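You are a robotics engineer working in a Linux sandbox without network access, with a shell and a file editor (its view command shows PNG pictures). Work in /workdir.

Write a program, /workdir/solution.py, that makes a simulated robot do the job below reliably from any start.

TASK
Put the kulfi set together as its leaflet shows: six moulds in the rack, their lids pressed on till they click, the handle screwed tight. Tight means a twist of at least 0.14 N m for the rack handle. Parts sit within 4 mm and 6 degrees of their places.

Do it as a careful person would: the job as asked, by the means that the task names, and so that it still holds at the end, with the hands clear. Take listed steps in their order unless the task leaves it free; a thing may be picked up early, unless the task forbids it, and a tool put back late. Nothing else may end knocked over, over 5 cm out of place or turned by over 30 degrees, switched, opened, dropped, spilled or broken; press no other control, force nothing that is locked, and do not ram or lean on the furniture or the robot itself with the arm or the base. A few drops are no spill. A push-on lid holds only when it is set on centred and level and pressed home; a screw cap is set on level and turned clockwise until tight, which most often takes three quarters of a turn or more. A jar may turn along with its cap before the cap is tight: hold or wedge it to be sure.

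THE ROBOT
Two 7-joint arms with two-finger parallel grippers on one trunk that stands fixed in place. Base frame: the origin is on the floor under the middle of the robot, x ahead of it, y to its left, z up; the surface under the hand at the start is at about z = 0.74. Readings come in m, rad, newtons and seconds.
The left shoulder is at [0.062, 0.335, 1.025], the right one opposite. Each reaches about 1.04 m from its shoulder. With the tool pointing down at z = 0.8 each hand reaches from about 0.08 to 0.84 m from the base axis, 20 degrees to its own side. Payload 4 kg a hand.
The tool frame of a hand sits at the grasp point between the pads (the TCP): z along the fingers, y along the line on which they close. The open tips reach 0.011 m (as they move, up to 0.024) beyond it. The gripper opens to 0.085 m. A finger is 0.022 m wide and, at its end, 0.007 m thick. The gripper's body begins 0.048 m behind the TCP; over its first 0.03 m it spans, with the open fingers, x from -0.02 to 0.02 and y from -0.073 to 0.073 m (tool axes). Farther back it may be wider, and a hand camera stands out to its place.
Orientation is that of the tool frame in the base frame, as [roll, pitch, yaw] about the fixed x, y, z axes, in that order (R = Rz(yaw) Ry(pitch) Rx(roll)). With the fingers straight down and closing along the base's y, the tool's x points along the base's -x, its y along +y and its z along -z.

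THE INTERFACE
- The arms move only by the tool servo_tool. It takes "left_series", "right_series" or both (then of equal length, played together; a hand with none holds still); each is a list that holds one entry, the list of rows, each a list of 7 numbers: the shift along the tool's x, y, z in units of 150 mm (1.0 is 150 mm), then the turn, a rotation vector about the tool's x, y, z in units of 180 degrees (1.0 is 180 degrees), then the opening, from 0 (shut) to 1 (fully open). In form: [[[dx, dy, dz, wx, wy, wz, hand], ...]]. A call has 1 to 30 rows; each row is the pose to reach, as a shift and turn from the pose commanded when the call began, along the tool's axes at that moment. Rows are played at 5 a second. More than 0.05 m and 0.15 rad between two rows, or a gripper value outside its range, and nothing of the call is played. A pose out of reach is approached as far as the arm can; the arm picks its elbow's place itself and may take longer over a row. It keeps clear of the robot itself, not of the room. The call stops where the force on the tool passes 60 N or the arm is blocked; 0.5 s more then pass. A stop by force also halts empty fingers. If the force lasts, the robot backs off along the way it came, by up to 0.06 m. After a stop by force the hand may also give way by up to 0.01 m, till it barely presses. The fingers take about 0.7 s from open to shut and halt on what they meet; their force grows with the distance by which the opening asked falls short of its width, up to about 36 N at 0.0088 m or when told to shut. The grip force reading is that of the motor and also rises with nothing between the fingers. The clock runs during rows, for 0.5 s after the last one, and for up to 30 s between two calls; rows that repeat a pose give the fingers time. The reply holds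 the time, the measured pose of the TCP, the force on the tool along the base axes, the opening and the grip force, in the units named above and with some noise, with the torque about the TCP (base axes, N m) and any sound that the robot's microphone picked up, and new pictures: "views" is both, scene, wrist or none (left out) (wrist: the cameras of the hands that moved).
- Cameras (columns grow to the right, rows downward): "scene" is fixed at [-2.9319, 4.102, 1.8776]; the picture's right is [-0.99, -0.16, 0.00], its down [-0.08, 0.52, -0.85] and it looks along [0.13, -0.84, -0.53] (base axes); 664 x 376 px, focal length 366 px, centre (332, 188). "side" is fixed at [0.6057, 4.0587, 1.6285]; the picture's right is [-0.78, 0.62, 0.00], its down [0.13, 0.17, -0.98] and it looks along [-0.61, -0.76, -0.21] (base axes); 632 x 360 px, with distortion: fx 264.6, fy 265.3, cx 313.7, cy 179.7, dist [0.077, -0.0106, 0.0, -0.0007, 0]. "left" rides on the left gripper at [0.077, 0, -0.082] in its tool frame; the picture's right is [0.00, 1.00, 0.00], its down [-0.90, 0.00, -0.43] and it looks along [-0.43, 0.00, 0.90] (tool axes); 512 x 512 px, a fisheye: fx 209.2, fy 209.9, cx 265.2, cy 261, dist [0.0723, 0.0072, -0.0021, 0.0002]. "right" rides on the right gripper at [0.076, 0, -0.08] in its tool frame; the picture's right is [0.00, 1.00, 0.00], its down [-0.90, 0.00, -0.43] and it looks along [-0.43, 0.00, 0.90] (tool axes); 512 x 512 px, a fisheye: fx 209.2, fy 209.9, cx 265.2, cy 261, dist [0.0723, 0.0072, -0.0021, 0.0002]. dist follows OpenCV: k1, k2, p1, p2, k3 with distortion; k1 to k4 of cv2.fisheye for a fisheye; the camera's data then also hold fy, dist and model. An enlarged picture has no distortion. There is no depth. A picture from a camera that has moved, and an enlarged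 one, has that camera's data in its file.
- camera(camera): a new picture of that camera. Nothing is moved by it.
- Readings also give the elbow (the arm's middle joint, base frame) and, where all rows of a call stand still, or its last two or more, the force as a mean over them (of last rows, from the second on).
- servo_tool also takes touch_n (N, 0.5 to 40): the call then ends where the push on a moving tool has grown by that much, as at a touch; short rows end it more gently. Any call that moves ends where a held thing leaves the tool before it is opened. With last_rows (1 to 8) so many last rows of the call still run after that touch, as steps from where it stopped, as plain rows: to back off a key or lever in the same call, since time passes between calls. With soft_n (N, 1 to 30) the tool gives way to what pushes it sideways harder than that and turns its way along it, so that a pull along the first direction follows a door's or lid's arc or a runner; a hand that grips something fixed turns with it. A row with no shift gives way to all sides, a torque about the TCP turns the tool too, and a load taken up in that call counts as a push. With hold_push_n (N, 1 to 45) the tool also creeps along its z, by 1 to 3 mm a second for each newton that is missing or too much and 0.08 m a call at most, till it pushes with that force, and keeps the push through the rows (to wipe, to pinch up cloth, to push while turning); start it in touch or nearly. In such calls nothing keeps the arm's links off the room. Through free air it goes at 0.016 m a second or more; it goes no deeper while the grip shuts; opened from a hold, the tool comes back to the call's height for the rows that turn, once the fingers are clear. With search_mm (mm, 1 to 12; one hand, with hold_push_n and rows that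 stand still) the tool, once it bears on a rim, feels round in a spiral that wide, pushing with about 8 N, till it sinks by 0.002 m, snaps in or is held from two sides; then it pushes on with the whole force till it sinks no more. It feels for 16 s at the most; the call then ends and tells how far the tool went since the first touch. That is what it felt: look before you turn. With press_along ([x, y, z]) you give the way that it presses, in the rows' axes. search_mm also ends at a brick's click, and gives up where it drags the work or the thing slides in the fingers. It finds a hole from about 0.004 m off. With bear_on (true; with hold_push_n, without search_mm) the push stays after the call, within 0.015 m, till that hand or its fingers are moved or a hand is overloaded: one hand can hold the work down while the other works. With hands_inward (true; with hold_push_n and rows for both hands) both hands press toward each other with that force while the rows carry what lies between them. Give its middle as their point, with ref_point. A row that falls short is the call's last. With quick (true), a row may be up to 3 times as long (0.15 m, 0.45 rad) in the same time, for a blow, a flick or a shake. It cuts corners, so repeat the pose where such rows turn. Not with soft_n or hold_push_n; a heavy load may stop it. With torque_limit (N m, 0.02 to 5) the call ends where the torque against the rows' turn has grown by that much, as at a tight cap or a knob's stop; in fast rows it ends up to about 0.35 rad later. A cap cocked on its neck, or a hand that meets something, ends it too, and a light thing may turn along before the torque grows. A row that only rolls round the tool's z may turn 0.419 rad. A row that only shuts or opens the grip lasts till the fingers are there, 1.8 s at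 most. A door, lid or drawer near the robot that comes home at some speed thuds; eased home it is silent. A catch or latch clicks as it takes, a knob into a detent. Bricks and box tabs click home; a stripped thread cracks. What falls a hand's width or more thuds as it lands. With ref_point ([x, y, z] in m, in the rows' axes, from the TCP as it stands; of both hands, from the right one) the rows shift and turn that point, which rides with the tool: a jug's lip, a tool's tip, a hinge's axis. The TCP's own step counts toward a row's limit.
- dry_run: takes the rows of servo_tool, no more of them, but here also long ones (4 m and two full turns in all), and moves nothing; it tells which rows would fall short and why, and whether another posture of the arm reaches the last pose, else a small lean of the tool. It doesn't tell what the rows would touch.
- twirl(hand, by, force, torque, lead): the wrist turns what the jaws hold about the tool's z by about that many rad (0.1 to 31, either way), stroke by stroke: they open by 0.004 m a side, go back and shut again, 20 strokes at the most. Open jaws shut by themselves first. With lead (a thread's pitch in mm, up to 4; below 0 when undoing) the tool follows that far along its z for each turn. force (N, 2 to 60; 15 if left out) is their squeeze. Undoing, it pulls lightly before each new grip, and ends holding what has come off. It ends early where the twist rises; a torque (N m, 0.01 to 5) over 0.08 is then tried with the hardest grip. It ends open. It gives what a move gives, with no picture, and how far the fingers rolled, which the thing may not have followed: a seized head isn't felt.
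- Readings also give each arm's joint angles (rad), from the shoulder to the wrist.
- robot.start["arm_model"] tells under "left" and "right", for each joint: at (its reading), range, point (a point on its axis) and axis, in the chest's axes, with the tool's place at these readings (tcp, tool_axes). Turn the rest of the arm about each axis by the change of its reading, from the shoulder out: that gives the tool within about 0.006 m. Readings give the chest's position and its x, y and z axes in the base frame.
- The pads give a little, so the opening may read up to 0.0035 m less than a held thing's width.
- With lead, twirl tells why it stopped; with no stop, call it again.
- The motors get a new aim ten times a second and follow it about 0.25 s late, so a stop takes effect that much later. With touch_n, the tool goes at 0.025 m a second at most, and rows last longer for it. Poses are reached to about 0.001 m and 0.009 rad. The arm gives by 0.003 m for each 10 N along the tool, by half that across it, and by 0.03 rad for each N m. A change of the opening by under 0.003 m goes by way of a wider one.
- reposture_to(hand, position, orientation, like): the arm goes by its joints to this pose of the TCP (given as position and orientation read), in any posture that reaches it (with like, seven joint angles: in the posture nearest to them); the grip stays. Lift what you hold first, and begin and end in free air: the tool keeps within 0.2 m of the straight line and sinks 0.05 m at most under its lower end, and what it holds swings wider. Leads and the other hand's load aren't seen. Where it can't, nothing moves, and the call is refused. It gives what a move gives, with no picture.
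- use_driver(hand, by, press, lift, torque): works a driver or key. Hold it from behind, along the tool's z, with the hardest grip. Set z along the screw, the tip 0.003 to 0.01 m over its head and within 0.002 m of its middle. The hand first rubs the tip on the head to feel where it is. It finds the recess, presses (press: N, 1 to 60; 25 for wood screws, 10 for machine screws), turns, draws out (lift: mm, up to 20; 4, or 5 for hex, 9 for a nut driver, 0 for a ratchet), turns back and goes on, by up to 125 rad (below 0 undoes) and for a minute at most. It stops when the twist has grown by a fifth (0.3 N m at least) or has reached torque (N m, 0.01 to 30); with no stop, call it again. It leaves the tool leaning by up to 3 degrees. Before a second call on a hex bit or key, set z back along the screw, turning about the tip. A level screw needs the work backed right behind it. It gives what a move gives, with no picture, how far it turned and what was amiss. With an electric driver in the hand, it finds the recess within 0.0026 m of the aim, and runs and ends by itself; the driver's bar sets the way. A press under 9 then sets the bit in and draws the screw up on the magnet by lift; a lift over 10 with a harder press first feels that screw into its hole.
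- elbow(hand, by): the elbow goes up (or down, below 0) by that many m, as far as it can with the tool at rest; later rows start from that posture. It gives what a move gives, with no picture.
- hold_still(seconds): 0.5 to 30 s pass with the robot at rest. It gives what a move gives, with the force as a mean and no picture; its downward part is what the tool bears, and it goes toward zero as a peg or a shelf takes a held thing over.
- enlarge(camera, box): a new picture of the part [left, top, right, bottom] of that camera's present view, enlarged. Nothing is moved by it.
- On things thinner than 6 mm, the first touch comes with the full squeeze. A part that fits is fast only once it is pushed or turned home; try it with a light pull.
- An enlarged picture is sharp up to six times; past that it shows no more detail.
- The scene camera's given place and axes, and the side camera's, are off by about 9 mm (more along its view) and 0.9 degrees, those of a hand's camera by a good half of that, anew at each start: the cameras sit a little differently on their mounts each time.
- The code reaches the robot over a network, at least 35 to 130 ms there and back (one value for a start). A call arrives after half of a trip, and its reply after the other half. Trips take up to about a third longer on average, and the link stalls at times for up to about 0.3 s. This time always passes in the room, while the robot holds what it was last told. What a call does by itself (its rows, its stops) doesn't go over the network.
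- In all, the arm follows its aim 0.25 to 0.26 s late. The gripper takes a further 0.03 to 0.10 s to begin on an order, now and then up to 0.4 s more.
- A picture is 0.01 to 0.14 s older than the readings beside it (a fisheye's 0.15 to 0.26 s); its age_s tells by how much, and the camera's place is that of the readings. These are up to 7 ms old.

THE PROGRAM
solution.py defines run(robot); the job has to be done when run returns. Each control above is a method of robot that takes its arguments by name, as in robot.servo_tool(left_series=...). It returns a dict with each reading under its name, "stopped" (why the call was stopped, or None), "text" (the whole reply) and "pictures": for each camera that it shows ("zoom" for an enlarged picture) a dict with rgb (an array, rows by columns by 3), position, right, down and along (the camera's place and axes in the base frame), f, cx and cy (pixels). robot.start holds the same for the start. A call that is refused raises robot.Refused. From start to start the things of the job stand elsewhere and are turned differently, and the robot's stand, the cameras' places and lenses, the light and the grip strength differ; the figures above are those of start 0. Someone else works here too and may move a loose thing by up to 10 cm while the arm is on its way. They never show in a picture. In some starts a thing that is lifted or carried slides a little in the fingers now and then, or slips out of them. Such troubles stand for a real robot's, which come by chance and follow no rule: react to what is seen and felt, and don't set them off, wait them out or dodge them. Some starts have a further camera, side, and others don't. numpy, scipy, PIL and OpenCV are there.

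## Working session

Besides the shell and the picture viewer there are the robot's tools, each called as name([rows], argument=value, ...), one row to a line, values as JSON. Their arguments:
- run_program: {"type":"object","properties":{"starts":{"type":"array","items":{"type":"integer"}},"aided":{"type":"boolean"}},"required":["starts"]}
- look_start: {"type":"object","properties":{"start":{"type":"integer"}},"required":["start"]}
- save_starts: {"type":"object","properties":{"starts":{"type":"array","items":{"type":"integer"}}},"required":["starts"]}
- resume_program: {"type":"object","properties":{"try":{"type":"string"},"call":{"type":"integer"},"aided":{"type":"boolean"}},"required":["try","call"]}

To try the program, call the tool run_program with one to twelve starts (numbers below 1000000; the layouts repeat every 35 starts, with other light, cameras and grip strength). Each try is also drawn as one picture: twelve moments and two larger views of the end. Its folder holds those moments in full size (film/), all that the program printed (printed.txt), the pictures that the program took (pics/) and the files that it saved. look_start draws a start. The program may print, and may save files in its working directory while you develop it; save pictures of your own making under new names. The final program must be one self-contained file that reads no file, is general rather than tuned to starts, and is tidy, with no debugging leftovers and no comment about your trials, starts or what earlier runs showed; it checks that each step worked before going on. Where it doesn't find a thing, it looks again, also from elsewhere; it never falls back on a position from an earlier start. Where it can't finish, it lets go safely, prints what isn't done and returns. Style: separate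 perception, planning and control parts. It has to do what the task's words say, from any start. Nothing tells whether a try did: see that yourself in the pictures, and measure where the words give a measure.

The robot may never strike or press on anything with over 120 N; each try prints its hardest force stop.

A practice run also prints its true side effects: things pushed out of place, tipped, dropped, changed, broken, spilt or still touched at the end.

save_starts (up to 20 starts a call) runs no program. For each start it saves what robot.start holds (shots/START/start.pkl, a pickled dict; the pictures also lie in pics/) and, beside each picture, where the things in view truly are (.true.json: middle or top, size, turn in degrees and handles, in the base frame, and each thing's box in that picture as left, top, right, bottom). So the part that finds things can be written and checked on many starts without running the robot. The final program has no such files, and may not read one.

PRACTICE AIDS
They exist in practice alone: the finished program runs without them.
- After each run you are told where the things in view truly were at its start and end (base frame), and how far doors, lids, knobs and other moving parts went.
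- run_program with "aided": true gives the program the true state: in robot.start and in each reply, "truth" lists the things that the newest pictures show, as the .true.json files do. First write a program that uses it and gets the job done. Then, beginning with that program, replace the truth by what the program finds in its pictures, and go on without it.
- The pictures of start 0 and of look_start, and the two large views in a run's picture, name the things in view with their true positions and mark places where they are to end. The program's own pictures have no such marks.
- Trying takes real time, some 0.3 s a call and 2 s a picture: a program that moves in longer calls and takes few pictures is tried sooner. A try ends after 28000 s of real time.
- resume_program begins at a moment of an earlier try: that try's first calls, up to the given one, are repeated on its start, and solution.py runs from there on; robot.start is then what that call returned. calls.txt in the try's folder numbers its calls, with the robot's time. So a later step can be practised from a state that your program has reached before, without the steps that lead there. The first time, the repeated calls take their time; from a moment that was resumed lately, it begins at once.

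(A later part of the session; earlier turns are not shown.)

```bash
cd /workdir && cat src/30_plan.py
```

```text
# ======================================================================================
# Planning
# ======================================================================================

TRAVEL_FLOOR = TABLE + 0.11    # on its way, a hand and its load stay above all that stands on the table
CAMERA_IN_TOOL, SIGHT_IN_TOOL = np.array([0.077, 0, -0.082]), unit([-0.27, 0, 0.96])
PEERING_LEAN = np.radians(48)
MAST = np.array([0.02, 0.0, 0.09, 1.6])
LEAST_WRIST_BEND, MOST_ELBOW_BEND = 0.15, 2.48    # beyond these the robot may swing its elbow out
NEAREST_LEAFLET, NEAREST_WALL = 0.80, -0.48    # assumed until they have been seen


class Kinematics:
    """An arm as the robot describes it. Postures come in rows of seven joint angles."""

    def __init__(self, model, chest):
        self.at, self.limits = np.array(model["at"]), np.array(model["range"])
        self.limits[5, 0] = LEAST_WRIST_BEND
        self.limits[3, 1] = min(self.limits[3, 1], MOST_ELBOW_BEND)
        self.axes, self.points = unit(model["axis"]), np.array(model["point"]) + chest
        self.tool = Pose(np.array(model["tcp"]) + chest, Rotation.from_matrix(np.array(model["tool_axes"]).T).as_matrix())
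        tcp, self.stretched, points, axes = (column[0] for column in self.forward(np.zeros((1, 7))))
        self.signs, self.shoulder = np.sign(axes.sum(1)), points[1]
        self.upper_arm, self.forearm, self.hand = np.diff([*points[[1, 3, 5], 2], tcp[2]])

    def forward(self, q):
        """For each posture the tool's place and axes, and each joint's place and axis."""
        spins = turn(((q - self.at)[..., None] * self.axes).reshape(-1, 3)).reshape(-1, 7, 3, 3)
        R, shift = np.tile(np.eye(3), (len(q), 1, 1)), np.zeros((len(q), 3))
        points, axes = [], []
        for j in range(7):
            points.append(R @ self.points[j] + shift)
            axes.append(R @ self.axes[j])
            R = R @ spins[:, j]
            shift = points[-1] - R @ self.points[j]
        return R @ self.tool.p + shift, R @ self.tool.R, np.stack(points, 1), np.stack(axes, 1)

    def pose(self, posture):
        return Pose(*(column[0] for column in self.forward(posture[None])[:2]))

    def settle(self, q, pose):
        """The postures in which the robot's own servo would reach that nearby pose, and their misses."""
        for _ in range(4):
            p, R, points, axes = self.forward(q)
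            J = np.concatenate([np.cross(axes, p[:, None] - points), axes], 2)
            miss = np.hstack([pose.p - p, Rotation.from_matrix(pose.R @ R.transpose(0, 2, 1)).as_rotvec()])
            q = q + (J @ np.linalg.solve(J.transpose(0, 2, 1) @ J + 1e-5 * np.eye(6), miss[..., None]))[..., 0]
        return q, np.abs(miss).max(1)

    def reaches(self, pose):
        span = np.linalg.norm(pose.p - self.hand * pose.axis - self.shoulder)
        return 0.27 < span < self.upper_arm + self.forearm - 0.008

    def postures(self, pose):
        """Postures that come close to the pose, with the elbow swung to various sides."""
        def euler(M):
            return np.stack([np.arctan2(M[:, 1, 2], M[:, 0, 2]), np.arccos(M[:, 2, 2].clip(-1, 1)),
                             np.arctan2(M[:, 2, 1], -M[:, 2, 0])], 1)

        if not self.reaches(pose):
            return np.zeros((0, 7))
        line = pose.p - self.hand * pose.axis - self.shoulder
        span, swivels = np.linalg.norm(line), np.linspace(-1.4, 1.4, 15)
        lift = np.arccos((self.upper_arm ** 2 + span ** 2 - self.forearm ** 2) / (2 * self.upper_arm * span))
        upper = (np.sin(lift) * level(swivels) + np.cos(lift) * UP) @ axes_from(line, UP).T
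        fore = unit(line - self.upper_arm * upper)
        hinge = unit(np.cross(upper, fore))
        shoulder = np.stack([np.cross(hinge, upper), hinge, upper], 2)
        wrist = np.stack([np.cross(hinge, fore), hinge, fore], 1) @ pose.R @ self.stretched.T
        bend = np.arccos((upper * fore).sum(1))
        q = np.column_stack([euler(shoulder), bend, euler(wrist)]) * self.signs
        return q[self.slack(q) > 0.1]

    def slack(self, q):
        return np.minimum(q - self.limits[:, 0], self.limits[:, 1] - q).min(-1)

    def balls(self, q):
        """Balls that cover the arm from the shoulder to the gripper's base: their middles and radii."""
        p, R, points, _ = self.forward(q)
        knots = [points[:, 1], points[:, 3], points[:, 5], p - 0.19 * R[:, :, 2]]
        middles = [a + share * (b - a) for a, b, count in zip(knots, knots[1:], (7, 6, 3))
                   for share in np.arange(1, count + 1) / count]
        return np.stack(middles, 1), np.repeat([0.07, 0.08, 0.054, 0.06, 0.048], [6, 1, 5, 1, 3])

    def envelope(self, posture, width):
        """Balls (x, y, z, radius) that cover the whole arm with its hand."""
        middles, radii = self.balls(posture[None])
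        groups = [(middles[0], radii), (self.shoulder - np.outer([0, 0.1, 0.2], UP), 0.07),
                  (self.pose(posture).place(hand_points(round(width, 3))[::2]), 0.003)]
        return np.vstack([np.column_stack(np.broadcast_arrays(*points.T, radius)) for points, radius in groups])


@lru_cache
def hand_points(width):
    """Points on the surface of a hand that is open to that width, in the tool frame."""
    points = []
    for box in np.vstack([finger_boxes(width), WRIST_BOXES]):
        low, high = box[0::2], box[1::2]
        grid = np.array(list(product(*[np.linspace(a, b, int((b - a) / 0.014) + 2) for a, b in zip(low, high)])))
        points.append(grid[((grid == low) | (grid == high)).any(1)])
    return np.vstack(points)


class Space:
    """What an arm has to keep clear of: the things of the scene, the mast and some balls of the other arm."""

    def __init__(self, scene, balls, without=None):
        clutter = np.insert(scene.clutter, 2, 0.008, axis=1)
        self.posts = np.vstack([MAST, clutter, *[posts_of(part) for part in scene.parts() if part is not without]])
        self.wall = NEAREST_WALL if scene.wall is None else scene.wall - 0.004
        self.leaflet, self.balls = scene.leaflet, balls

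    def gaps(self, points):
        """The distance of each point from the nearest thing above the table; negative inside of one."""
        flat = points.reshape(-1, 3)
        low, high = flat.min(0), flat.max(0)
        x, y, z = self.leaflet.inverse().place(flat).T if self.leaflet else (flat - [NEAREST_LEAFLET, 0, TABLE]).T
        beside = np.abs(y) - (LEAFLET_WIDTH / 2 if self.leaflet else np.inf)
        gap = np.maximum.reduce([z * np.sin(LEAFLET_LEAN) - x * np.cos(LEAFLET_LEAN), beside, z - LEAFLET_HEIGHT])
        gap = np.minimum(gap, flat[:, 1] - self.wall)
        posts = self.posts[(np.linalg.norm(self.posts[:, :2] - self.posts[:, :2].clip(low[:2], high[:2]), axis=1)
                            < self.posts[:, 2] + 0.08) & (self.posts[:, 3] > low[2] - 0.08)]
        balls = self.balls[np.linalg.norm(self.balls[:, :3] - self.balls[:, :3].clip(low, high), axis=1)
                           < self.balls[:, 3] + 0.1]
        to_posts = np.maximum(cdist(flat[:, :2], posts[:, :2]) - posts[:, 2], flat[:, 2:] - posts[:, 3])
        to_balls = cdist(flat, balls[:, :3]) - balls[:, 3] - 0.02
        gap = np.column_stack([gap, to_posts, to_balls]).min(1)
        return gap.reshape(points.shape[:-1])


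@dataclass(eq=False)
class Approach:
    """A way to bring the tool to a goal: by the joints to the lookout, and on in straight lines by way of the hover."""
    goal: Pose
    hover: Pose
    lookout: Pose
    cost: float
    posture: np.ndarray = None
    choice: object = None


class Planner:
    """Plans for one arm, from its present posture, with a hand that is open to some width and may carry a load.

    The whim is a function that gives a random cost, so that a plan that has failed isn't simply made again.
    """

    def __init__(self, kinematics, posture, space, width, load, whim):
        self.kinematics, self.posture, self.space, self.whim = kinematics, posture, space, whim
        self.hand = hand_points(round(width, 3))
        self.beyond_tips = self.hand[:, 2] < fingertip(width) - 0.005
        self.carried = np.vstack([self.hand, *load.pieces(12)]) if load else self.hand

    def hand_gap(self, tool):
        points = tool.place(self.hand)
        return self.space.gaps(points).min() if points[self.beyond_tips, 2].min() > TABLE + 0.001 else -1.0

    def arm_gaps(self, q):
        middles, radii = self.kinematics.balls(q)
        return (np.minimum(self.space.gaps(middles), middles[..., 2] - TABLE - 0.05) - radii).min(1)

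    def strain(self, q):
        """How awkward postures are: far from here, twisted, near a limit or near a thing."""
        return (0.15 * np.abs(q - self.posture).max(1) + 0.04 * (q[:, 0::2] ** 2).sum(1)
                + 0.05 / self.kinematics.slack(q).clip(0.02) + 0.006 / self.arm_gaps(q).clip(0.0005))

    def raised(self, tool):
        return tool.shifted(UP * max(0, TRAVEL_FLOOR + 0.012 - tool.place(self.carried)[:, 2].min()))

    def follow(self, q, poses, margin=0.002):
        """The postures after straight moves through these poses, and which of them stay clear all the way."""
        good = np.ones(len(q), bool)
        for start, end in zip(poses, poses[1:]):
            count = int(max(np.linalg.norm(end.p - start.p) / 0.04, start.angle_to(end) / 0.2)) + 1
            for share in np.arange(1, count + 1) / count:
                pose = start.toward(end, share)
                q, miss = self.kinematics.settle(q, pose)
                good &= (miss < 0.001) & (self.kinematics.slack(q) > 0.06) & (self.arm_gaps(q) > 0)
                good &= self.hand_gap(pose) > margin
        return q, good

    def can_follow(self, posture, poses):
        return self.follow(posture[None], [self.kinematics.pose(posture), *poses], 0.0003)[1][0]

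    def approaches(self, goals, stand_off=0.0):
        """The workable approaches to goals that come as (tool pose, cost, choice), the cheapest first."""
        drafts = []
        for goal, cost, choice in goals:
            hover = self.raised(goal.shifted(-stand_off * goal.axis))
            if not (self.kinematics.reaches(goal) and self.kinematics.reaches(hover)):
                continue
            gap, q = self.hand_gap(goal), self.kinematics.postures(goal)
            if gap > 0.0025 and len(q):
                cost += 0.003 / gap + self.strain(q).min() + self.whim()
                drafts.append(Approach(goal, hover, self.raised(peering(hover)), cost, choice=choice))
        for draft in sorted(drafts, key=lambda draft: draft.cost):
            at_goal, _ = self.kinematics.settle(self.kinematics.postures(draft.goal), draft.goal)
            entry = draft.goal.shifted(0.03 * upward(draft.goal.R[:, 1]))
            outside, good = self.follow(at_goal, [draft.goal, entry, draft.hover, draft.lookout])
            good &= (self.arm_gaps(at_goal) > 0.005) & (self.arm_gaps(outside) > 0.005)
            if good.any():
                yield replace(draft, posture=outside[good][(self.strain(at_goal) + self.strain(outside))[good].argmin()])

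    def best(self, goals, stand_off=0.0):
        return next(self.approaches(goals, stand_off), None)

    def room(self, q):
        """How much more room than it needs for travelling the arm has in each posture."""
        p, R, _, _ = self.kinematics.forward(q)
        points = p[:, None] + self.carried[::3] @ R.transpose(0, 2, 1)
        hand = np.minimum(self.space.gaps(points) - 0.012, points[..., 2] - TRAVEL_FLOOR).min(1)
        return np.minimum(hand, self.arm_gaps(q) - 0.005)

    def route(self, goal, random):
        """Postures that lead to that one, each in a straight line of the joints from the last, or None."""
        def line(a, b):
            return np.linspace(a, b, 3 + int(np.abs(b - a).sum() / 0.08))

        def length(way):
            return np.abs(np.diff([self.posture, *way], axis=0)).max(1).sum() + 0.4 * len(way)

        def legs(a, b):
            """The robot only keeps to the joints' line where the tool stays near its own straight line."""
            p = self.kinematics.forward(line(a, b))[0]
            stray = np.linalg.norm(p - np.linspace(p[0], p[-1], len(p)), axis=1).max()
            if stray < 0.12 and p[:, 2].min() > min(p[0, 2], p[-1, 2]) - 0.03:
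                return [b]
            return legs(a, (a + b) / 2) + legs((a + b) / 2, b)

        ends = np.array([self.posture, goal])
        least = min(0, *(np.maximum(self.room(ends), [-1, -0.012]) - 0.001))
        lifted = [self.kinematics.settle(end[None], self.kinematics.pose(end).shifted([-0.02, 0, 0.06]))[0][0]
                  for end in ends]
        vias = [ends.mean(0) + random.normal(0, spread, 7) for spread in np.linspace(0.1, 0.8, 150)]
        ways = [[*first, *middle, *last, goal] for first in ([], lifted[:1]) for last in ([], lifted[1:])
                for middle in [[], *[[via] for via in vias]]]
        verdicts = {}
        for way in sorted(ways, key=length):
            pairs = list(zip([self.posture, *way], way))
            for a, b in pairs:
                key = (a.tobytes(), b.tobytes())
                if key not in verdicts:
                    verdicts[key] = self.kinematics.slack(b) > 0.05 and self.room(line(a, b)).min() >= least
                if not verdicts[key]:
                    break
            else:
                return [leg for a, b in pairs for leg in legs(a, b)]
        return None


# ---------------------------------------------------------------- goals for the tool

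def leaning(heading, lean, roll=0.0):
    """Tool axes with the fingers leaning from straight down toward that heading; unrolled, the camera is on top."""
    fingers = np.sin(lean) * level(heading) - np.cos(lean) * UP
    return axes_from(fingers, level(heading) + UP * np.sin(lean)) @ turn(roll * UP)


def peering(tool):
    """The tool's pose, tipped down if need be till the camera sees past the fingers what lies under them."""
    excess = max(0, np.arccos(np.clip(-tool.axis[2], -1, 1)) - PEERING_LEAN)
    return tool.turned(excess * unit(np.cross(UP, tool.axis)), tool.p)


def viewpoint(target, axes, distance):
    return Pose(target - axes @ (CAMERA_IN_TOOL + distance * SIGHT_IN_TOOL), axes)


def viewpoints(target, distance, slant_cost=3.0):
    """Goals from which the camera sees the target; those that look straight down cost least."""
    for heading, lean, roll in product(np.radians(range(-90, 91, 30)), np.radians([0, 15, 30, 45]), (-0.7, 0, 0.7)):
        axes = leaning(heading, lean, roll)
        yield viewpoint(target, axes, distance), slant_cost * (1 + (axes @ SIGHT_IN_TOOL)[2]), None


def varied_approaches(planner, target, count):
    """Approaches to views of the target that differ as much as can be in direction, roll and distance."""
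    easy = [approach for distance in (0.23, 0.29)
            for approach, _ in zip(planner.approaches(viewpoints(target, distance, 0.5)), range(36))]
    chosen = sorted(easy, key=lambda approach: approach.cost)[:1]
    easy = [approach for approach in easy if np.abs(approach.posture - chosen[0].posture).max() < 1.7]
    while easy and len(chosen) < count:
        chosen.append(max(easy, key=lambda approach: min(
            approach.goal.angle_to(other.goal) + np.arccos(0.9999 * approach.goal.axis @ other.goal.axis)
            + 3 * np.linalg.norm(approach.goal.p - other.goal.p) for other in chosen)))
    return chosen


@dataclass(frozen=True)
class Grasp:
    """How a kind of part is held. A slant is the angle between the fingers and the part's axis, seen from its top;
    with a negative one the hand is rolled over, so that its camera is below. Each slant comes with a cost.
    The fingers open by the play beyond the part's width, and stay higher than usual by the lift."""
    height: float
    width: float
    stand_off: float
    slants: dict
    play: float = 0.02
    lift: float = 0.0

    def opening(self, closing=EAST):
        """How far the fingers open; less where they close along a sloping line and so come nearer to the table."""
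        return self.width + (self.play if abs(closing[2]) < 0.1 else TIGHT_PLAY)

    @property
    def ajar(self):
        return self.width + 0.009


GRASPS = {
    "mould": Grasp(0.076, 0.0337, 0.0, {48: 2, 56: 1.5, 64: 0, 72: 0, 80: 0.1, 90: 0.2, 100: 0.3, 110: 0.5, 120: 0.8, 132: 1.2,
                                        -56: 0.6, -72: 0.6, -90: 0.7, -105: 0.9, -120: 1.3}),
    "lid": Grasp(0.0075, 0.0426, 0.08, {0: 0, 10: 0, 20: 0.1, 28: 0.2, 36: 0.3, 45: 0.5, 132: 1,
                                        -15: 0.6, -30: 0.8, -45: 1, -132: 1.5}),
    "handle": Grasp(0.074, 0.0315, 0.10, {0: 0, 10: 0, 20: 0.1, 28: 0.2, 36: 0.3, 45: 0.5, 56: 0.8, 68: 1.2, 80: 1.5, 95: 2,
                                          110: 2, 125: 2, -15: 0.6, -30: 0.8, -56: 1.3, -110: 2.5}),
}
THIN_PLACES = {"mould": [(0.05, 0.030), (0.03, 0.024)], "lid": [], "handle": [(0.038, 0.0115)]}    # heights and widths
PICK_STAND_OFF, TIGHT_PLAY = 0.08, 0.0105
PRESSING_WIDTH, PRESSING_GAP, RUN_UP = 0.002, 0.005, 0.02
HOME_SPOT = (0.5, -0.1)    # where both hands work best


def spare_grasps(kind):
    """Grasps for a part that is hemmed in: with the fingers opened less, less deep, or across a thinner place."""
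    usual = GRASPS[kind]
    across = {slant: cost + 1 for slant, cost in usual.slants.items() if abs(abs(slant) - 90) < 23}
    thin = [replace(usual, height=height, width=width, slants=across) for height, width in THIN_PLACES[kind]]
    return [replace(grasp, play=TIGHT_PLAY, lift=lift) for grasp in [usual, *thin] for lift in (0, 0.004, 0.008)]


def places_for(rack, part):
    """Where on the rack a part may go, as (place, cost, hole); far holes are filled first."""
    if part.kind == "handle":
        return [(rack.seat("handle"), 0, None)]
    free = "" if part.kind == "mould" else "mould"
    seats = [(rack.seat(part.kind, hole), hole) for hole, content in enumerate(rack.holes) if content == free]
    return [(seat, 8 * (rack.plate.pose.p[0] - seat.pose.p[0]), hole) for seat, hole in seats if seat.name == part.name]


def resting_places(space, part):
    """Free places near the robot where a part can be put down to be gripped anew, as (place, cost, None)."""
    spots = np.array(list(product(np.arange(0.38, 0.63, 0.02), np.arange(-0.30, 0.13, 0.02), [TABLE])))
    gaps = np.linalg.norm(spots[:, None, :2] - space.posts[:, :2], axis=2) - space.posts[:, 2]
    costs = 0.1 / (gaps.min(1) - 0.045).clip(0.001, 0.06) + 2 * np.linalg.norm(spots[:, :2] - HOME_SPOT, axis=1)
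    for _ in range(4):
        (x, y, _), cost = spots[costs.argmin()], costs.min()
        costs[np.linalg.norm(spots[:, :2] - [x, y], axis=1) < 0.07] = np.inf
        if cost < 20 and part.kind != "mould":
            yield standing(part.kind, x, y, colour=part.colour), cost, None
        for swing in np.radians([-80, -40, 0, 40, 80]) if cost < 20 else []:
            yield lying(part.kind, x, y, np.pi + swing, part.colour), cost + 3 + 0.2 * abs(swing), None


def upward(closing):
    """The way up that leads between the fingers."""
    return unit(UP - closing * closing[2])


def grip_on(part, grasp, slant, closing):
    """The tool's pose for gripping the part along that line, and how far it is raised to keep off what lies beneath."""
    axes = axes_from(part.pose.axis, np.cross(closing, part.pose.axis)) @ leaning(0.0, np.radians(slant))
    tool = Pose(part.along(grasp.height) - 0.013 * axes[:, 2], axes)
    tips = [[x, side * (width / 2 + 0.008), fingertip(width)]
            for x, side, width in product((-0.011, 0.011), (-1, 1), (grasp.width, grasp.opening(closing)))]
    raised = max(grasp.lift, TABLE + 0.0015 - tool.place(tips)[:, 2].min()) / upward(closing)[2]
    return tool.shifted(raised * upward(closing)), raised


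def closing_lines(part):
    """The lines across a part along which the fingers may close."""
    if abs(part.pose.axis[2]) > 0.9:
        return level(SPINS)
    return level(np.radians([0, 10, 17, -10, -17])) @ axes_from(part.pose.axis, np.cross(part.pose.axis, UP)).T


def pick_goals(part, grasp):
    """Goals for gripping a part; the choice is (grasp, slant, closing line)."""
    for (slant, cost), closing, sign in product(grasp.slants.items(), closing_lines(part), (1, -1)):
        if sign == 1 or abs(part.pose.axis[2]) < 0.9:
            tool, raised = grip_on(part, grasp, slant, sign * closing)
            if tool.axis[2] < -0.6:
                yield tool, cost + 3 * abs(closing[2]) + (raised / 0.009) ** 2, (grasp, slant, sign * closing)


def load_at(part, slant):
    """A part as it is held at that slant, in the tool frame."""
    upright = replace(part, pose=Pose(UP))
    return upright.moved(grip_on(upright, GRASPS[part.kind], slant, NORTH)[0].inverse())


def tool_for(load, place):
    """The tool's pose that brings a load, given in the tool frame, to a place."""
    return place.pose @ load.pose.inverse()


def place_goals(load, places):
    """Goals for places that come as (part, cost, choice); the load may be spun about its axis."""
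    for (place, cost, choice), spin in product(places, SPINS):
        tool = tool_for(load, replace(place, pose=place.pose @ Pose(np.zeros(3), turn(spin * UP))))
        if tool.axis[2] < -0.1:
            yield tool, cost, choice


def corrected(goal, load, place):
    """The pose nearest to the goal that brings the load to the place."""
    axes = axes_from(place.pose.axis, goal.R @ load.pose.R[:, 0])
    return tool_for(load, replace(place, pose=Pose(place.pose.p, axes)))


def fingertips_over(point, heading, lean):
    """The tool's pose with the lower edge of the shut fingertips just over a point."""
    axes = leaning(heading, lean)
    return Pose(point + PRESSING_GAP * UP - axes @ [-0.011 * np.sign(lean), 0, fingertip(PRESSING_WIDTH)], axes)


def press_goals(lid):
    """Goals from which the fingertips can press on the middle of a lid."""
    for heading, lean in product(SPINS, np.radians([0, 15, 30, 45])):
        yield fingertips_over(lid.along(LID_HEIGHT), heading, lean), 3 * lean, None


def push_goals(space, part):
    """Goals from which the fingertips can push a part into the open; the choice is their shift."""
    points = np.vstack(part.pieces(12))
    for way, length in product(level(SPINS + heading_of(part.pose.axis)), (0.04, 0.08)):
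        gaps = space.gaps(points + np.linspace(0, length, 9)[:, None, None] * way).min(1)
        if gaps.min() < gaps[0] - 0.004 or gaps[-1] < gaps[0] + 0.004:
            continue
        behind = part.middle - (((part.middle - points) @ way).max() + RUN_UP) * way - 0.012 * UP
        cost = 60 * max(0, 0.05 - gaps[-1]) + 5 * np.linalg.norm((part.middle + length * way)[:2] - HOME_SPOT)
        for aside, heading, lean in product((0, -0.006, 0.006, -0.012, 0.012), SPINS[::2] + heading_of(way), (0, 0.3, 0.6)):
            start = np.maximum(behind + aside * np.cross(UP, way), [-np.inf, -np.inf, TABLE])
            yield fingertips_over(start, heading, lean), cost + 50 * abs(aside) + lean, (length + RUN_UP) * way


def holding_goals(rack):
    """Goals from which the fingertips can hold the plate's rim down, between two moulds, leaving room round the handle."""
    for gap, skew, lean in product(range(6), (-0.3, -0.15, 0, 0.15, 0.3), np.radians([42, 50, 58, 66])):
        outward = rack.plate.pose.R @ unit(hole_offset(gap + 0.5))
        point = rack.plate.along(PLATE_HEIGHT) + (PLATE_RADIUS - 0.008) * outward
        yield fingertips_over(point, heading_of(-outward) + skew, lean), abs(skew) - 1.5 * lean, None


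def spaced(start, end, step):
    """Even steps of at most that size, from just after the start to the end."""
    return np.linspace(start, end, int(abs(end - start) / step) + 2)[1:]


def screwed(pose, handle, angle):
    """A pose carried along by the handle as that is screwed in by an angle."""
    return pose.turned(-angle * UP, handle.pose.p).shifted(-UP * THREAD_LENGTH * angle / THREAD_ANGLE)


def plan_stroke(planner, handle):
    """The approach to the grip from which the handle can best be turned; its choice is (slant, closing line, sweep)."""
    grasp, strokes = GRASPS["handle"], []
    for slant in (0, 8, 16, 24, 32, 40):
        for approach in planner.approaches(pick_goals(handle, replace(grasp, slants={slant: 0})), grasp.stand_off):
            q, good = planner.follow(approach.posture[None], [approach.lookout, approach.hover, approach.goal])
            sweep = 0
            while good[0] and sweep < 3.1:
                q, good = planner.follow(q, [screwed(approach.goal, handle, sweep + more) for more in (0, 0.2)])
                good &= planner.strain(q) < planner.strain(approach.posture[None]) + 1.0
                sweep += 0.2 * good[0]
            if sweep > 0.7:
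                strokes.append(replace(approach, choice=(*approach.choice[1:], sweep - 0.2), cost=approach.cost + 5 / sweep))
        if any(stroke.choice[2] > 2.3 for stroke in strokes):
            break
    return min(strokes, key=lambda stroke: stroke.cost, default=None)
```

```bash
cd /workdir && cat src/40_arm.py
```

```text
# ======================================================================================
# Control
# ======================================================================================

class Mishap(Exception):
    """A step didn't go as planned."""


class Refusal(Mishap):
    """The robot refused a call, and nothing has moved."""


class Arm:
    """One arm with its readings, its camera and its load: a part, given in the tool frame and held by some grasp."""

    def __init__(self, robot, hand):
        self.robot, self.hand = robot, hand
        self.kinematics = Kinematics(robot.start["arm_model"][hand], np.array(robot.start["chest position"]))
        self.mount, self.load, self.grasp, self.opening = np.zeros(6), None, None, 1.0
        self.read(robot.start)
        self.lens = robot.start["pictures"][hand]
        self.first_view = View(self.lens, self.mount, self.tool, self.width)
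        self.camera, self.table = self.tool.inverse() @ self.first_view.camera, self.first_view.table

    def read(self, reply):
        def reading(name):
            return np.array(reply[f"{self.hand}_{name}"])

        self.tool = Pose(reading("position"), Rotation.from_euler("xyz", reading("orientation")).as_matrix())
        self.posture, self.width = reading("joint angles"), float(reading("grip_width"))
        self.force, self.torque = reading("wrist_force"), reading("wrist_torque")

    def call(self, control, **arguments):
        try:
            reply = getattr(self.robot, control)(**arguments)
        except self.robot.Refused as refusal:
            raise Refusal(f"{control} was refused: {refusal}") from None
        if f"{self.hand}_position" in reply:
            self.read(reply)
        if self.load and self.width < 0.6 * self.grasp.width:
            lost, self.load = self.load, None
            raise Mishap(f"the {lost.name} slipped out of the {self.hand} hand")
        return reply

    def play(self, poses, **options):
        """Moves the tool through these poses, five of them a second."""
        steps = [self.tool.inverse() @ pose for pose in poses]
        rows = [[*map(float, step.p / 0.15), *map(float, Rotation.from_matrix(step.R).as_rotvec() / np.pi), self.opening]
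                for step in steps]
        return self.call("servo_tool", **{f"{self.hand}_series": [rows]}, views="none", **options)

    def glide(self, goal, step=0.025, **options):
        """Moves the tool straight to the goal and lets it come to rest."""
        count = min(29, int(max(np.linalg.norm(goal.p - self.tool.p) / step, self.tool.angle_to(goal) / 0.12)) + 1)
        return self.play([self.tool.toward(goal, k / count) for k in [*range(1, count + 1), count]], **options)

    def reach(self, goal):
        """Glides to a goal that should be free."""
        if self.glide(goal, touch_n=7)["stopped"] and np.linalg.norm(goal.p - self.tool.p) > 0.002:
            raise Mishap(f"the {self.hand} hand met something on its way")

    def press(self, goal, force):
        """Moves slowly toward the goal till the push has grown by that force. Tells whether a snap was heard."""
        return "snap" in str(self.glide(goal, step=0.002, touch_n=force).get("heard"))

    def bear_down(self, force, **options):
        """Lets the tool creep straight down till it pushes with that force."""
        return self.play([self.tool] * 8, hold_push_n=force, press_along=(-UP @ self.tool.R).tolist(), **options)

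    def twist_about(self, part):
        """The mean torque with which an upright part resists being turned clockwise."""
        torques = []
        for _ in range(3):
            self.call("hold_still", seconds=0.5)
            torques.append(self.torque + np.cross(self.tool.p - part.pose.p, self.force))
        return float(np.mean(torques, axis=0)[2])

    def set_fingers(self, width):
        self.opening = float(min(1, width / 0.085))
        return self.play([self.tool] * 2)

    def grip(self, part, grasp):
        """Shuts the fingers on a part and checks that it is between them."""
        self.grasp = grasp
        self.set_fingers(0)
        if abs(self.width - grasp.width) > 0.004:
            found = self.width
            self.set_fingers(grasp.opening())
            raise Mishap(f"the {self.hand} fingers shut to {found:.3f} m, which doesn't fit the {part.name}")

    def release(self):
        self.load = None
        self.set_fingers(self.grasp.ajar)

    def held(self):
        """The load, in the base frame."""
        return self.load.moved(self.tool)

    def swing(self, posture):
        """Moves the joints straight to a posture; in shorter legs if the robot finds no way."""
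        pose = self.kinematics.pose(posture)
        try:
            reply = self.call("reposture_to", hand=self.hand, position=pose.p.tolist(),
                              orientation=Rotation.from_matrix(pose.R).as_euler("xyz").tolist(), like=posture.tolist())
        except Refusal:
            if np.abs(posture - self.posture).max() < 0.5:
                raise
            print("   refused", self.posture.round(2), posture.round(2))  # dev
            self.swing((self.posture + posture) / 2)
            return self.swing(posture)
        if reply["stopped"] or np.linalg.norm(pose.p - self.tool.p) > 0.02:
            raise Mishap(f"the {self.hand} arm was stopped on its way: {reply['stopped']}")

    def look(self, target=None, radius=None):
        """A new view: the whole picture, or an enlargement of what lies within that radius of the target."""
        if target is None:
            picture = self.call("camera", camera=self.hand)["pictures"][self.hand]
        else:
            local = (self.tool @ self.camera).inverse().place(target)
            half = np.clip(self.lens["f"] * np.arctan(radius / np.linalg.norm(local)), 40, 150)
            middle = project(self.lens, local).clip(half, self.lens["rgb"].shape[0] - 1 - half)
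            box = [int(edge) for edge in (*(middle - half), *(middle + half))]
            picture = self.call("enlarge", camera=self.hand, box=box)["pictures"]["zoom"]
        return View(picture, self.mount, self.tool, self.width, None if target is None else self.table, self.load)
```

```bash
cd /workdir && sed -n 1,420p src/50_job.py
```

```text
PARKED = {"right": np.array([0, -0.15, 0, 1.9, 0, 1.3, 0]), "left": np.array([0.3, -0.15, 0, 1.9, 0, 1.3, 0])}
SURVEY_SPOTS = {"right": [(0.44, -0.36), (0.76, -0.36), (0.76, -0.12)],
                "left": [(0.44, -0.12), (0.42, 0.12), (0.74, 0.12)]}
FURTHER_SPOTS = {"right": [(0.28, -0.36), (0.6, -0.25), (0.9, -0.42)],
                 "left": [(0.28, -0.03), (0.35, 0.3), (0.62, 0.3), (0.88, 0.18), (0.6, 0.0)]}


class Robot:
    """The two arms and what they know of the scene: getting about and looking."""

    def __init__(self, robot):
        self.arms = [Arm(robot, hand) for hand in HANDS]
        self.scene = Scene()
        self.calibrated = set()
        self.setbacks = 0       # mishaps in the present step; the more there were, the more the plans are varied
        self.alarmed = False    # whether a thing near the hand's way was found moved since the last grip
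        self.random = np.random.default_rng(0)

    # ------------------------------------------------------------ getting about

    def other(self, arm):
        return self.arms[1 - self.arms.index(arm)]

    def whim(self):
        return 0.5 * min(self.setbacks, 4) * self.random.random()

    def planner(self, arm, width=None, load=None, without=None, alone=True):
        """A planner for the arm; alone, it takes the other arm to be parked."""
        other = self.other(arm)
        balls = other.kinematics.envelope(PARKED[other.hand] if alone else other.posture, other.width)
        return Planner(arm.kinematics, arm.posture, Space(self.scene, balls, without),
                       arm.width if width is None else width, load or arm.load, self.whim)

    def rise(self, arm):
        """Lifts the hand above all things, and lets go of what it isn't meant to carry."""
        if arm.load is None and arm.opening == 0:
            arm.set_fingers(arm.width + 0.009)
        above = self.planner(arm).raised(arm.tool)
        if above.p[2] > arm.tool.p[2] + 0.01:
            arm.glide(above)

    def travel(self, arm, posture):
        self.rise(arm)
        route = self.planner(arm, alone=False).route(posture, self.random)
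        if route is None:
            raise Mishap(f"the {arm.hand} arm has no free way")
        for leg in route:
            arm.swing(leg)

    def park(self, arm):
        if np.abs(arm.posture - PARKED[arm.hand]).max() > 0.1:
            self.travel(arm, PARKED[arm.hand])

    def go(self, arm, approach, alone=True):
        """Brings the arm to the approach's lookout; alone, with the other arm out of its way."""
        if approach is None:
            raise Mishap(f"the {arm.hand} arm can't get where it is needed")
        if alone:
            self.park(self.other(arm))
        self.travel(arm, approach.posture)
        arm.call("hold_still", seconds=0.5)

    def descend(self, arm, planner, approach, offset):
        """Brings the tool to that offset from the approach's goal, provided that the way on to the goal is free."""
        above = approach.goal.shifted(offset)
        if not planner.can_follow(arm.posture, [approach.hover, above, approach.goal]):
            raise Mishap(f"the way down isn't free for the {arm.hand} hand")
        if arm.tool.angle_to(approach.hover) > 0.1:
            arm.glide(approach.hover)
        arm.reach(above)

    def ascend(self, arm, approach):
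        """Takes the tool up, first the way that leads between the fingers, and back to the approach's lookout."""
        arm.glide(arm.tool.shifted(0.035 * upward(arm.tool.R[:, 1])))
        arm.glide(approach.hover)
        if arm.tool.angle_to(approach.lookout) > 0.1:
            arm.glide(approach.lookout)

    # ------------------------------------------------------------ looking

    def overview(self, spots):
        """Whole pictures from above these spots of the table; after a mishap, from a little beside them."""
        views, stray = [], 0.04 * (self.setbacks > 0)
        for arm in sorted(self.arms, key=lambda arm: -np.abs(arm.posture - PARKED[arm.hand]).max()):
            for spot in self.random.uniform(np.subtract(spots[arm.hand], stray), np.add(spots[arm.hand], stray)):
                approach = self.planner(arm).best(viewpoints(np.array([*spot, TABLE]), 0.31, slant_cost=8))
                if approach:
                    self.go(arm, approach)
                    views.append(arm.look())
        return views

    def locate_rack(self, views):
        rack = find_rack(views, self.scene.rack or Rack(standing("rack", 0, 0, np.pi / 2)))
        self.scene.rack = rack or self.scene.rack
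        return rack is not None

    def calibrate(self):
        """Measures how each hand's camera sits on its mount, from several views of the bare rack."""
        views = [arm.first_view for arm in self.arms]
        self.scene.wall = self.scene.wall or find_wall(views)
        if (self.setbacks or not self.locate_rack(views)) and not self.locate_rack(self.overview(SURVEY_SPOTS)):
            raise Mishap("the rack isn't to be seen")
        for arm in [arm for arm in self.arms if arm not in self.calibrated]:
            middle, views = self.scene.rack.plate.along(PLATE_HEIGHT), []
            for approach in varied_approaches(self.planner(arm), middle, 4):
                self.go(arm, approach)
                views.append(arm.look(middle, 0.115))
            mount, plate, support = calibrate(views, self.scene.rack.plate)
            print("   mount", arm.hand, mount * 1000, plate.pose.p, support)  # dev
            if support < 0.5:
                raise Mishap(f"the {arm.hand} camera's views of the rack don't agree")
            arm.mount, self.scene.rack = mount, Rack(plate)
            self.calibrated.add(arm)

    def survey(self):
        """Finds all things anew."""
        scene, views = self.scene, self.overview(SURVEY_SPOTS)
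        scene.wall = find_wall(views) or scene.wall or NEAREST_WALL
        scene.leaflet = find_leaflet(views) or scene.leaflet
        if not self.locate_rack(views):
            raise Mishap("the rack isn't to be seen")
        close_view = self.inspect_rack() if self.setbacks else None
        loads = [arm.load for arm in self.arms if arm.load]
        scene.loose, certain = find_loose(views, close_view, scene, loads)
        if not certain or self.setbacks > 2:
            print("   further", missing(scene, loads))  # dev
            views += self.overview(FURTHER_SPOTS)
            scene.loose, _ = find_loose(views, close_view, scene, loads)
        scene.clutter = find_clutter(views, scene)
        print("   survey", scene.wall, scene.rack.plate.pose.p, [(p.name, p.middle.round(3).tolist()) for p in scene.loose], len(scene.clutter))  # dev

    def inspect_rack(self):
        """Looks down on the rack with an empty hand to see what it holds. Returns the view."""
        arm = min(self.arms, key=lambda arm: (arm.load is not None, -np.abs(arm.posture - PARKED[arm.hand]).max()))
        self.rise(arm)
        arm.set_fingers(1)
        self.go(arm, self.planner(arm).best(viewpoints(self.scene.rack.plate.along(LID_SEAT), 0.25, slant_cost=8)))
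        view = self.measure_rack(arm)
        self.scene.rack = read_rack(view, self.scene.rack)
        return view

    def check_surroundings(self, arm, spot):
        """Makes sure that no thing of the set near the spot has been moved since the survey."""
        moved = None if self.alarmed else first_moved(arm.look(), self.scene, spot)
        if moved:
            self.alarmed = True
            self.scene.doubted.append(moved)
            raise Mishap(f"the {moved.name} is no longer where it was")

    def measure_loose(self, arm, part):
        """A loose part as a close look shows it."""
        self.check_surroundings(arm, part.middle)
        covers = [other for other in self.scene.parts() if other is not part]
        seen, support = refit([arm.look(part.middle, 0.06)], part, 0.008, covers)
        print("   part", round(support, 2), ((seen.middle - part.middle) * 1000).round(1))  # dev
        if support < SEEN:
            self.scene.doubted.append(part)
            raise Mishap(f"the {part.name} is no longer where it was")
        self.scene.loose[self.scene.loose.index(part)] = seen
        return seen

    def measure_rack(self, arm):
        view = arm.look(self.scene.rack.plate.along(0.07), 0.11)
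        rack, support = refit_rack([view], self.scene.rack, 0.004)
        print("   rack", round(support, 2), ((rack.plate.pose.p - self.scene.rack.plate.pose.p) * 1000).round(1), np.degrees(rack.plate.pose.angle_to(self.scene.rack.plate.pose)).round(1))  # dev
        if support < SEEN:
            raise Mishap("the rack is no longer where it was")
        self.scene.rack = rack
        return view

    def measure_seat(self, arm, kind, hole):
        """The mould or lid in a hole, or the handle on its stud, as it really sits."""
        top = self.scene.rack.seat("handle" if hole is None else "mould", hole).along(MOULD_LENGTH)
        view = arm.look(top, 0.05 if hole is None else 0.035)
        part, support = refit_seat(view, self.scene.rack, kind, hole)
        print("   seat", kind, hole, round(support, 2), ((part.along(0.08 if kind == "mould" else 0) - self.scene.rack.seat(kind, hole).along(0.08 if kind == "mould" else 0)) * 1000).round(1))  # dev
        if support < SEEN:
            raise Mishap(f"no {kind} is to be seen in its place")
        return part

    def measure_load(self, arm):
        arm.load = refit_load(arm.look(arm.held().middle, 0.03 if arm.load.kind == "lid" else 0.05))


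FREE_TWIST, TIGHT, TWIST = 0.08, 0.15, 0.23    # in N m: the most a free thread needs; what will do; what is aimed at
PATIENCE = 8    # so many mishaps in one step end the job


class Job(Robot):
    """The steps of the leaflet."""

    def __init__(self, robot):
        super().__init__(robot)
        self.clicked = set()    # the holes whose lids have been pressed home
        self.placings = 0       # how often it was tried to place the present load
        self.twists = [0.0]     # what was felt as the handle was turned

    # ------------------------------------------------------------ fetching

    def plan_place(self, arm, load, grasp):
        return self.planner(arm, grasp.ajar, load).best(place_goals(load, places_for(self.scene.rack, load)), grasp.stand_off)

    def cheapest(self, options):
        """The best of some options, which come as (arm, part, approach or None), or None."""
        return min((option for option in options if option[2]), key=lambda option: option[2].cost + self.whim(), default=None)

    def pick_options(self, parts, grasps):
        """Ways to grip one of these like parts; a grip that also does for placing it costs less."""
        usual = GRASPS[parts[0].kind]
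        for arm in self.arms:
            places = {slant: self.plan_place(arm, load_at(parts[0], slant), usual) for slant in usual.slants}
            extra = {slant: min(place.cost, 4) if place else 5 for slant, place in places.items()}
            for part, grasp in product(parts, grasps):
                grasp = replace(grasp, slants={slant: cost + extra[slant] for slant, cost in grasp.slants.items()})
                yield arm, part, self.planner(arm, grasp.opening(), without=part).best(pick_goals(part, grasp), PICK_STAND_OFF)

    def push_options(self, parts):
        for arm, part in product(self.arms, parts):
            around, through = (self.planner(arm, PRESSING_WIDTH, without=without) for without in (None, part))
            goals = [(goal, cost, shift) for goal, cost, shift in push_goals(through.space, part)
                     if all(through.hand_gap(goal.shifted(share * shift)) > 0.002 for share in (0.5, 1, 0.25, 0.75))]
            yield arm, part, next((approach for approach in around.approaches(goals, 0.06) if through.can_follow(
                approach.posture, [approach.hover, approach.goal, approach.goal.shifted(approach.choice)])), None)

    def fetch(self, name):
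        """Picks up a part of that name, first one that lies on the rack. If none can be gripped, it pushes one clear."""
        parts = [part for part in self.scene.loose if part.name == name]
        parts = [part for part in parts if part.middle[2] > TABLE + PLATE_HEIGHT] or parts
        if not parts:
            raise Mishap(f"no {name} is to be seen")
        for grasps in ([GRASPS[parts[0].kind]], spare_grasps(parts[0].kind)):
            if option := self.cheapest(self.pick_options(parts, grasps)):
                return self.pick(*option)
        if option := self.cheapest(self.push_options(parts)):
            self.push(*option)
            raise Mishap(f"the {name} had to be pushed into the open")
        self.scene.doubted += parts
        raise Mishap(f"no {name} is within reach")

    def pick(self, arm, part, approach):
        """Picks the part up, unless a close look shows it the other way up, which needs a new plan."""
        grasp, slant, closing = approach.choice
        print(f"{arm.hand} picks {part.name} at", part.middle.round(3), "slant", slant, "tilt", np.degrees(np.arcsin(closing[2])).round(), "cost", round(approach.cost, 2), *(("spare", grasp.height, grasp.lift) if grasp.play < 0.02 else ()))  # dev
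        self.rise(arm)
        arm.set_fingers(grasp.opening(closing))
        self.go(arm, approach)
        seen = self.measure_loose(arm, part)
        if seen.pose.axis @ part.pose.axis < 0:
            return
        closing = seen.pose.R @ part.pose.R.T @ closing
        goal, _ = grip_on(seen, grasp, slant, closing)
        self.descend(arm, self.planner(arm, without=seen), replace(approach, goal=goal), 0.035 * upward(closing))
        arm.reach(goal)
        arm.grip(seen, grasp)
        self.scene.loose.remove(seen)
        arm.load, self.placings, self.alarmed = seen.moved(goal.inverse()), 0, False
        self.ascend(arm, approach)
        self.measure_load(arm)

    def push(self, arm, part, approach):
        """Pushes a part along with the shut fingertips, and draws them back."""
        self.rise(arm)
        arm.set_fingers(PRESSING_WIDTH)
        self.go(arm, approach)
        self.measure_loose(arm, part)
        self.descend(arm, self.planner(arm), approach, 0.02 * UP)
        arm.reach(approach.goal)
        print(f"{arm.hand} pushes {part.name} at", part.middle.round(3), approach.choice, arm.tool.axis)  # dev
        arm.glide(approach.goal.shifted(approach.choice), touch_n=3)
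        print("   pushed", ((arm.tool.p - approach.goal.p) * 1000).round(1), arm.force)  # dev
        arm.glide(approach.goal)
        self.ascend(arm, approach)

    def put_down(self, arm):
        """Lays the load on a free spot, from where it can be gripped in a better way."""
        planner = self.planner(arm, arm.grasp.ajar)
        goals = place_goals(arm.load, resting_places(planner.space, arm.load))
        approach = planner.best(((tool.shifted(0.003 * UP), cost + 8 * abs(tool.R[2, 1]) - tool.axis[2], choice)
                                 for tool, cost, choice in goals if tool.axis[2] < -0.6), PICK_STAND_OFF)
        self.go(arm, approach)
        print("   put down at", approach.goal.p.round(3), round(approach.cost, 2))  # dev
        self.check_surroundings(arm, approach.goal.p)
        self.descend(arm, planner, approach, 0.02 * UP)
        arm.press(approach.goal.shifted(-0.006 * UP), 1.5)
        self.scene.loose.append(arm.load.moved(approach.goal.shifted(-0.003 * UP)))
        arm.release()
        self.ascend(arm, approach)

    # ------------------------------------------------------------ putting together

    def add(self, name):
        """Gets a part of that name one move nearer to its place."""
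        arm = next((arm for arm in self.arms if arm.load), None)
        if arm is None:
            return self.fetch(name)
        self.placings += 1
        approach = arm.load.name == name and self.placings <= 3 and self.plan_place(arm, arm.load, arm.grasp)
        if approach:
            self.place(arm, approach)
        else:
            self.put_down(arm)

    def place(self, arm, approach):
        """Tries to set the load into its place on the rack. If it doesn't go in, it stays in the hand."""
        kind, hole = arm.load.kind, approach.choice
        goal = self.line_up(arm, approach)
        if not {"mould": self.sink_mould, "lid": self.press_lid, "handle": self.find_stud}[kind](arm, goal, hole):
            print(f"The {arm.load.name} didn't go into its place.")
            return self.ascend(arm, approach)
        arm.release()
        self.ascend(arm, approach)
        self.measure_seat(arm, kind, hole)
        rack = self.scene.rack
        self.scene.rack = replace(rack, turned=0.0) if kind == "handle" else rack.filled(hole, kind)

    def line_up(self, arm, approach):
        """Brings the load just over its place on the rack, and returns the tool's goal."""
        kind, hole = arm.load.kind, approach.choice
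        self.go(arm, approach)
        self.measure_rack(arm)
        place = self.scene.rack.seat(kind, hole)
        if kind == "lid":
            mouth = self.measure_seat(arm, "mould", hole).along(LID_SEAT - MOULD_SEAT)
            place = place.moved(Pose((mouth - place.pose.p) * [1, 1, 0]))
        self.measure_load(arm)
        goal = corrected(approach.goal, arm.load, place)
        self.descend(arm, self.planner(arm), replace(approach, goal=goal), (0.065 if kind == "mould" else 0.02) * UP)
        return goal

    def sink_mould(self, arm, goal, _):
        arm.glide(goal.shifted(0.014 * UP), touch_n=4)
        if arm.tool.p[2] < goal.p[2] + 0.017:
            arm.press(goal.shifted(-0.002 * UP), 2.5)
        print("   in", ((arm.tool.p - goal.p) * 1000).round(1), arm.force)  # dev
        return arm.tool.p[2] < goal.p[2] + 0.004

    def press_lid(self, arm, goal, hole):
        arm.reach(goal.shifted(0.012 * UP))
        if any(arm.press(goal.shifted(-0.004 * UP), force) for force in (12, 8)):
            self.clicked.add(hole)
        print("   press", hole in self.clicked, ((arm.tool.p - goal.p) * 1000).round(1), arm.force)  # dev
        return hole in self.clicked or (arm.force[2] > 3 and arm.tool.p[2] < goal.p[2] + 0.004)

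    def find_stud(self, arm, goal, _):
        goal = goal.shifted(globals().get("OFFSET", 0))  # dev
        arm.reach(goal.shifted(0.008 * UP))
        arm.press(goal.shifted(-0.005 * UP), 3)
        print("   stud", ((arm.tool.p - goal.p) * 1000).round(1), arm.force)  # dev
        if 0.002 < arm.tool.p[2] - goal.p[2] < 0.007:
            arm.bear_down(3, search_mm=4)
            print("   search", ((arm.tool.p - goal.p) * 1000).round(1), arm.force)  # dev
        return -0.003 < arm.tool.p[2] - goal.p[2] < 0.002

    def poise(self, arm, goals):
        """Brings the shut fingertips near the best of these goals on the rack. Returns the approach, ending in touch."""
        self.rise(arm)
        arm.set_fingers(PRESSING_WIDTH)
        approach = self.planner(arm).best(goals, 0.06)
        self.go(arm, approach)
        before = self.scene.rack.plate.pose
        self.measure_rack(arm)
        approach = replace(approach, goal=self.scene.rack.plate.pose @ before.inverse() @ approach.goal)
        self.descend(arm, self.planner(arm), approach, 0.01 * UP)
        return replace(approach, goal=approach.goal.shifted(-PRESSING_GAP * UP))

    def press_home(self, hole):
        """Presses a lid that hasn't clicked with the fingertips; one that was home already sits low and stays silent."""
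        lid = self.scene.rack.seat("lid", hole)
        arm = min((arm for arm in self.arms if arm.load is None),
                  key=lambda arm: np.linalg.norm(lid.middle - arm.kinematics.shoulder) + 0.3 * self.whim())
        approach = self.poise(arm, press_goals(lid))
        clicked = arm.press(approach.goal.shifted(-0.01 * UP), 25)
        height = arm.tool.p[2] - approach.goal.p[2]
        print("   press home", hole, clicked, round(height * 1000, 1), arm.force)  # dev
        arm.glide(approach.hover)
        if not clicked and abs(height) > 0.002:
            raise Mishap(f"the {lid.name} doesn't click")
        self.clicked.add(hole)

    def hold_rack(self, arm):
        """Bears down on the rack's plate, so that it can't turn. Returns the approach taken."""
        approach = self.poise(arm, holding_goals(self.scene.rack))
        arm.press(approach.goal.shifted(-0.005 * UP), 3)
        arm.bear_down(12, bear_on=True)
        print("   hold", arm.hand, ((arm.tool.p - approach.goal.p) * 1000).round(1), arm.force, arm.tool.axis, arm.posture.round(1))  # dev
        if arm.force[2] < 6 or abs(arm.tool.p[2] - approach.goal.p[2]) > 0.006:
            raise Mishap(f"the {arm.hand} hand doesn't bear on the rack")
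        return approach

    def screw(self):
        """Screws the handle tight with one hand while the other holds the rack down."""
        arm, holder = self.arms[::-1 if self.setbacks % 3 == 2 else 1]
        hold = self.hold_rack(holder)
        self.rise(arm)
        arm.set_fingers(GRASPS["handle"].ajar)
        handle = self.scene.rack.handle
        approach = plan_stroke(self.planner(arm, without=handle, alone=False), handle)
        self.go(arm, approach, alone=False)
        slant, closing, sweep = approach.choice
        print("   stroke", approach.choice, arm.posture.round(1))  # dev
        self.measure_rack(arm)
        approach = replace(approach, goal=grip_on(self.scene.rack.handle, GRASPS["handle"], slant, closing)[0])
        self.descend(arm, self.planner(arm, without=self.scene.rack.handle, alone=False), approach, 0.03 * UP)
        self.twists = [0.0]
        for _ in range(int(1.5 * THREAD_ANGLE / sweep)):
            start, _ = grip_on(self.scene.rack.handle, GRASPS["handle"], slant, closing)
            arm.reach(start)
            angle = self.stroke(arm, sweep)
            if self.turned_enough():
                break
            arm.play([screwed(start, self.scene.rack.handle, back) for back in spaced(angle, 0, 0.13)])
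        self.ascend(arm, approach)
        self.ascend(holder, hold)
        if max(self.twists) < TIGHT:
            raise Mishap("the handle doesn't get tight")
        if self.scene.rack.turned < 0.6 * THREAD_ANGLE:
            self.twists = [0.0]
            raise Mishap("the handle binds before it is down")

    def turned_enough(self):
```

```bash
cd /workdir && sed -n 421,900p src/50_job.py
```

```text
        """Whether the twist has reached its aim, or has stayed short of it for so long that the fingers must be slipping."""
        return max(self.twists) >= TWIST or sum(twist > FREE_TWIST for twist in self.twists) >= 20

    def stroke(self, arm, sweep):
        """Grips the handle, turns it by up to the sweep and lets go. Returns the angle.

        It goes slowly near the thread's end, and once the thread resists it feels the twist after each small step.
        """
        rack = self.scene.rack
        arm.grip(rack.handle, GRASPS["handle"])
        start, angle, doubts = arm.tool, 0.0, 0
        while angle < sweep - 0.05 and not self.turned_enough():
            if doubts or self.twists[-1] > FREE_TWIST:
                arm.play([screwed(start, rack.handle, angle + more) for more in (0.02, 0.04, 0.04)])
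                angle, doubts = angle + 0.04, max(0, doubts - 1)
            else:
                free = THREAD_ANGLE - 3.5 - rack.turned
                steps = spaced(angle, min(sweep, free), 0.13) if free > angle + 0.3 else spaced(angle, sweep, 0.03)[:30]
                stopped = arm.play([screwed(start, rack.handle, step) for step in steps], torque_limit=FREE_TWIST)["stopped"]
                angle, doubts = (arm.tool.angle_to(start), 3) if stopped else (steps[-1], 0)
            self.twists.append(arm.twist_about(rack.handle))
            print("   turn", round(angle, 2), round(arm.tool.angle_to(start), 2), "left", round(THREAD_ANGLE - rack.turned - angle, 2), doubts, "twist", round(self.twists[-1], 3), arm.force) if doubts or self.twists[-1] > 0.06 else 0  # dev
        self.scene.rack = replace(rack, turned=rack.turned + angle)
        arm.set_fingers(GRASPS["handle"].ajar)
        return angle

    # ------------------------------------------------------------ the whole

    def left_to_do(self):
        """The steps that aren't done yet, in the leaflet's order, as (words, action)."""
        rack = self.scene.rack or Rack(None)
        self.clicked &= {hole for hole, content in enumerate(rack.holes) if content == "lid"}
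        steps = [("put a mould in", partial(self.add, "mould"))] * rack.holes.count("")
        for hole in sorted(set(range(6)) - self.clicked, key=lambda hole: (hole % 3, rack.holes[hole] != "lid")):
            name = f"{COLOURS[hole % 3]} lid"
            if rack.holes[hole] == "lid":
                steps.append((f"press a {name} home", partial(self.press_home, hole)))
            else:
                steps.append((f"put a {name} on", partial(self.add, name)))
        steps += [("put the handle on", partial(self.add, "handle"))] * (rack.handle is None)
        return steps + [("screw the handle tight", self.screw)] * (rack.handle is None or max(self.twists) < TIGHT)

    def work(self):
        """Takes stock and then does what is left to do."""
        for arm in self.arms:
            self.rise(arm)
        if len(self.calibrated) < len(self.arms):
            self.calibrate()
        self.survey()
        moves = 0
        while steps := self.left_to_do():
            words, action = steps[0]
            action()
            moves += 1
            if len(self.left_to_do()) < len(steps):
                self.setbacks, moves = 0, 0
            elif moves > 2 * PATIENCE:
                raise Mishap(f"the tries to {words} lead nowhere")

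    def leave(self):
        """Puts down what is still held and takes the hands away."""
        for arm in self.arms:
            with suppress(Mishap):
                self.rise(arm)
        for arm in self.arms:
            with suppress(Mishap):
                if arm.load:
                    self.put_down(arm)
                self.park(arm)


def run(robot):
    job, mishaps = Job(robot), 0
    while job.left_to_do() and job.setbacks < PATIENCE and mishaps < 5 * PATIENCE:
        try:
            job.work()
        except Mishap as mishap:
            print(f"Looking again, since {mishap}.")
            job.setbacks, mishaps = job.setbacks + 1, mishaps + 1
    job.leave()
    undone = [words for words, _ in job.left_to_do()]
    print(f"Not done: {'; '.join(undone)}." if undone else f"Done; the handle was tightened with {max(job.twists):.2f} N m.")
```

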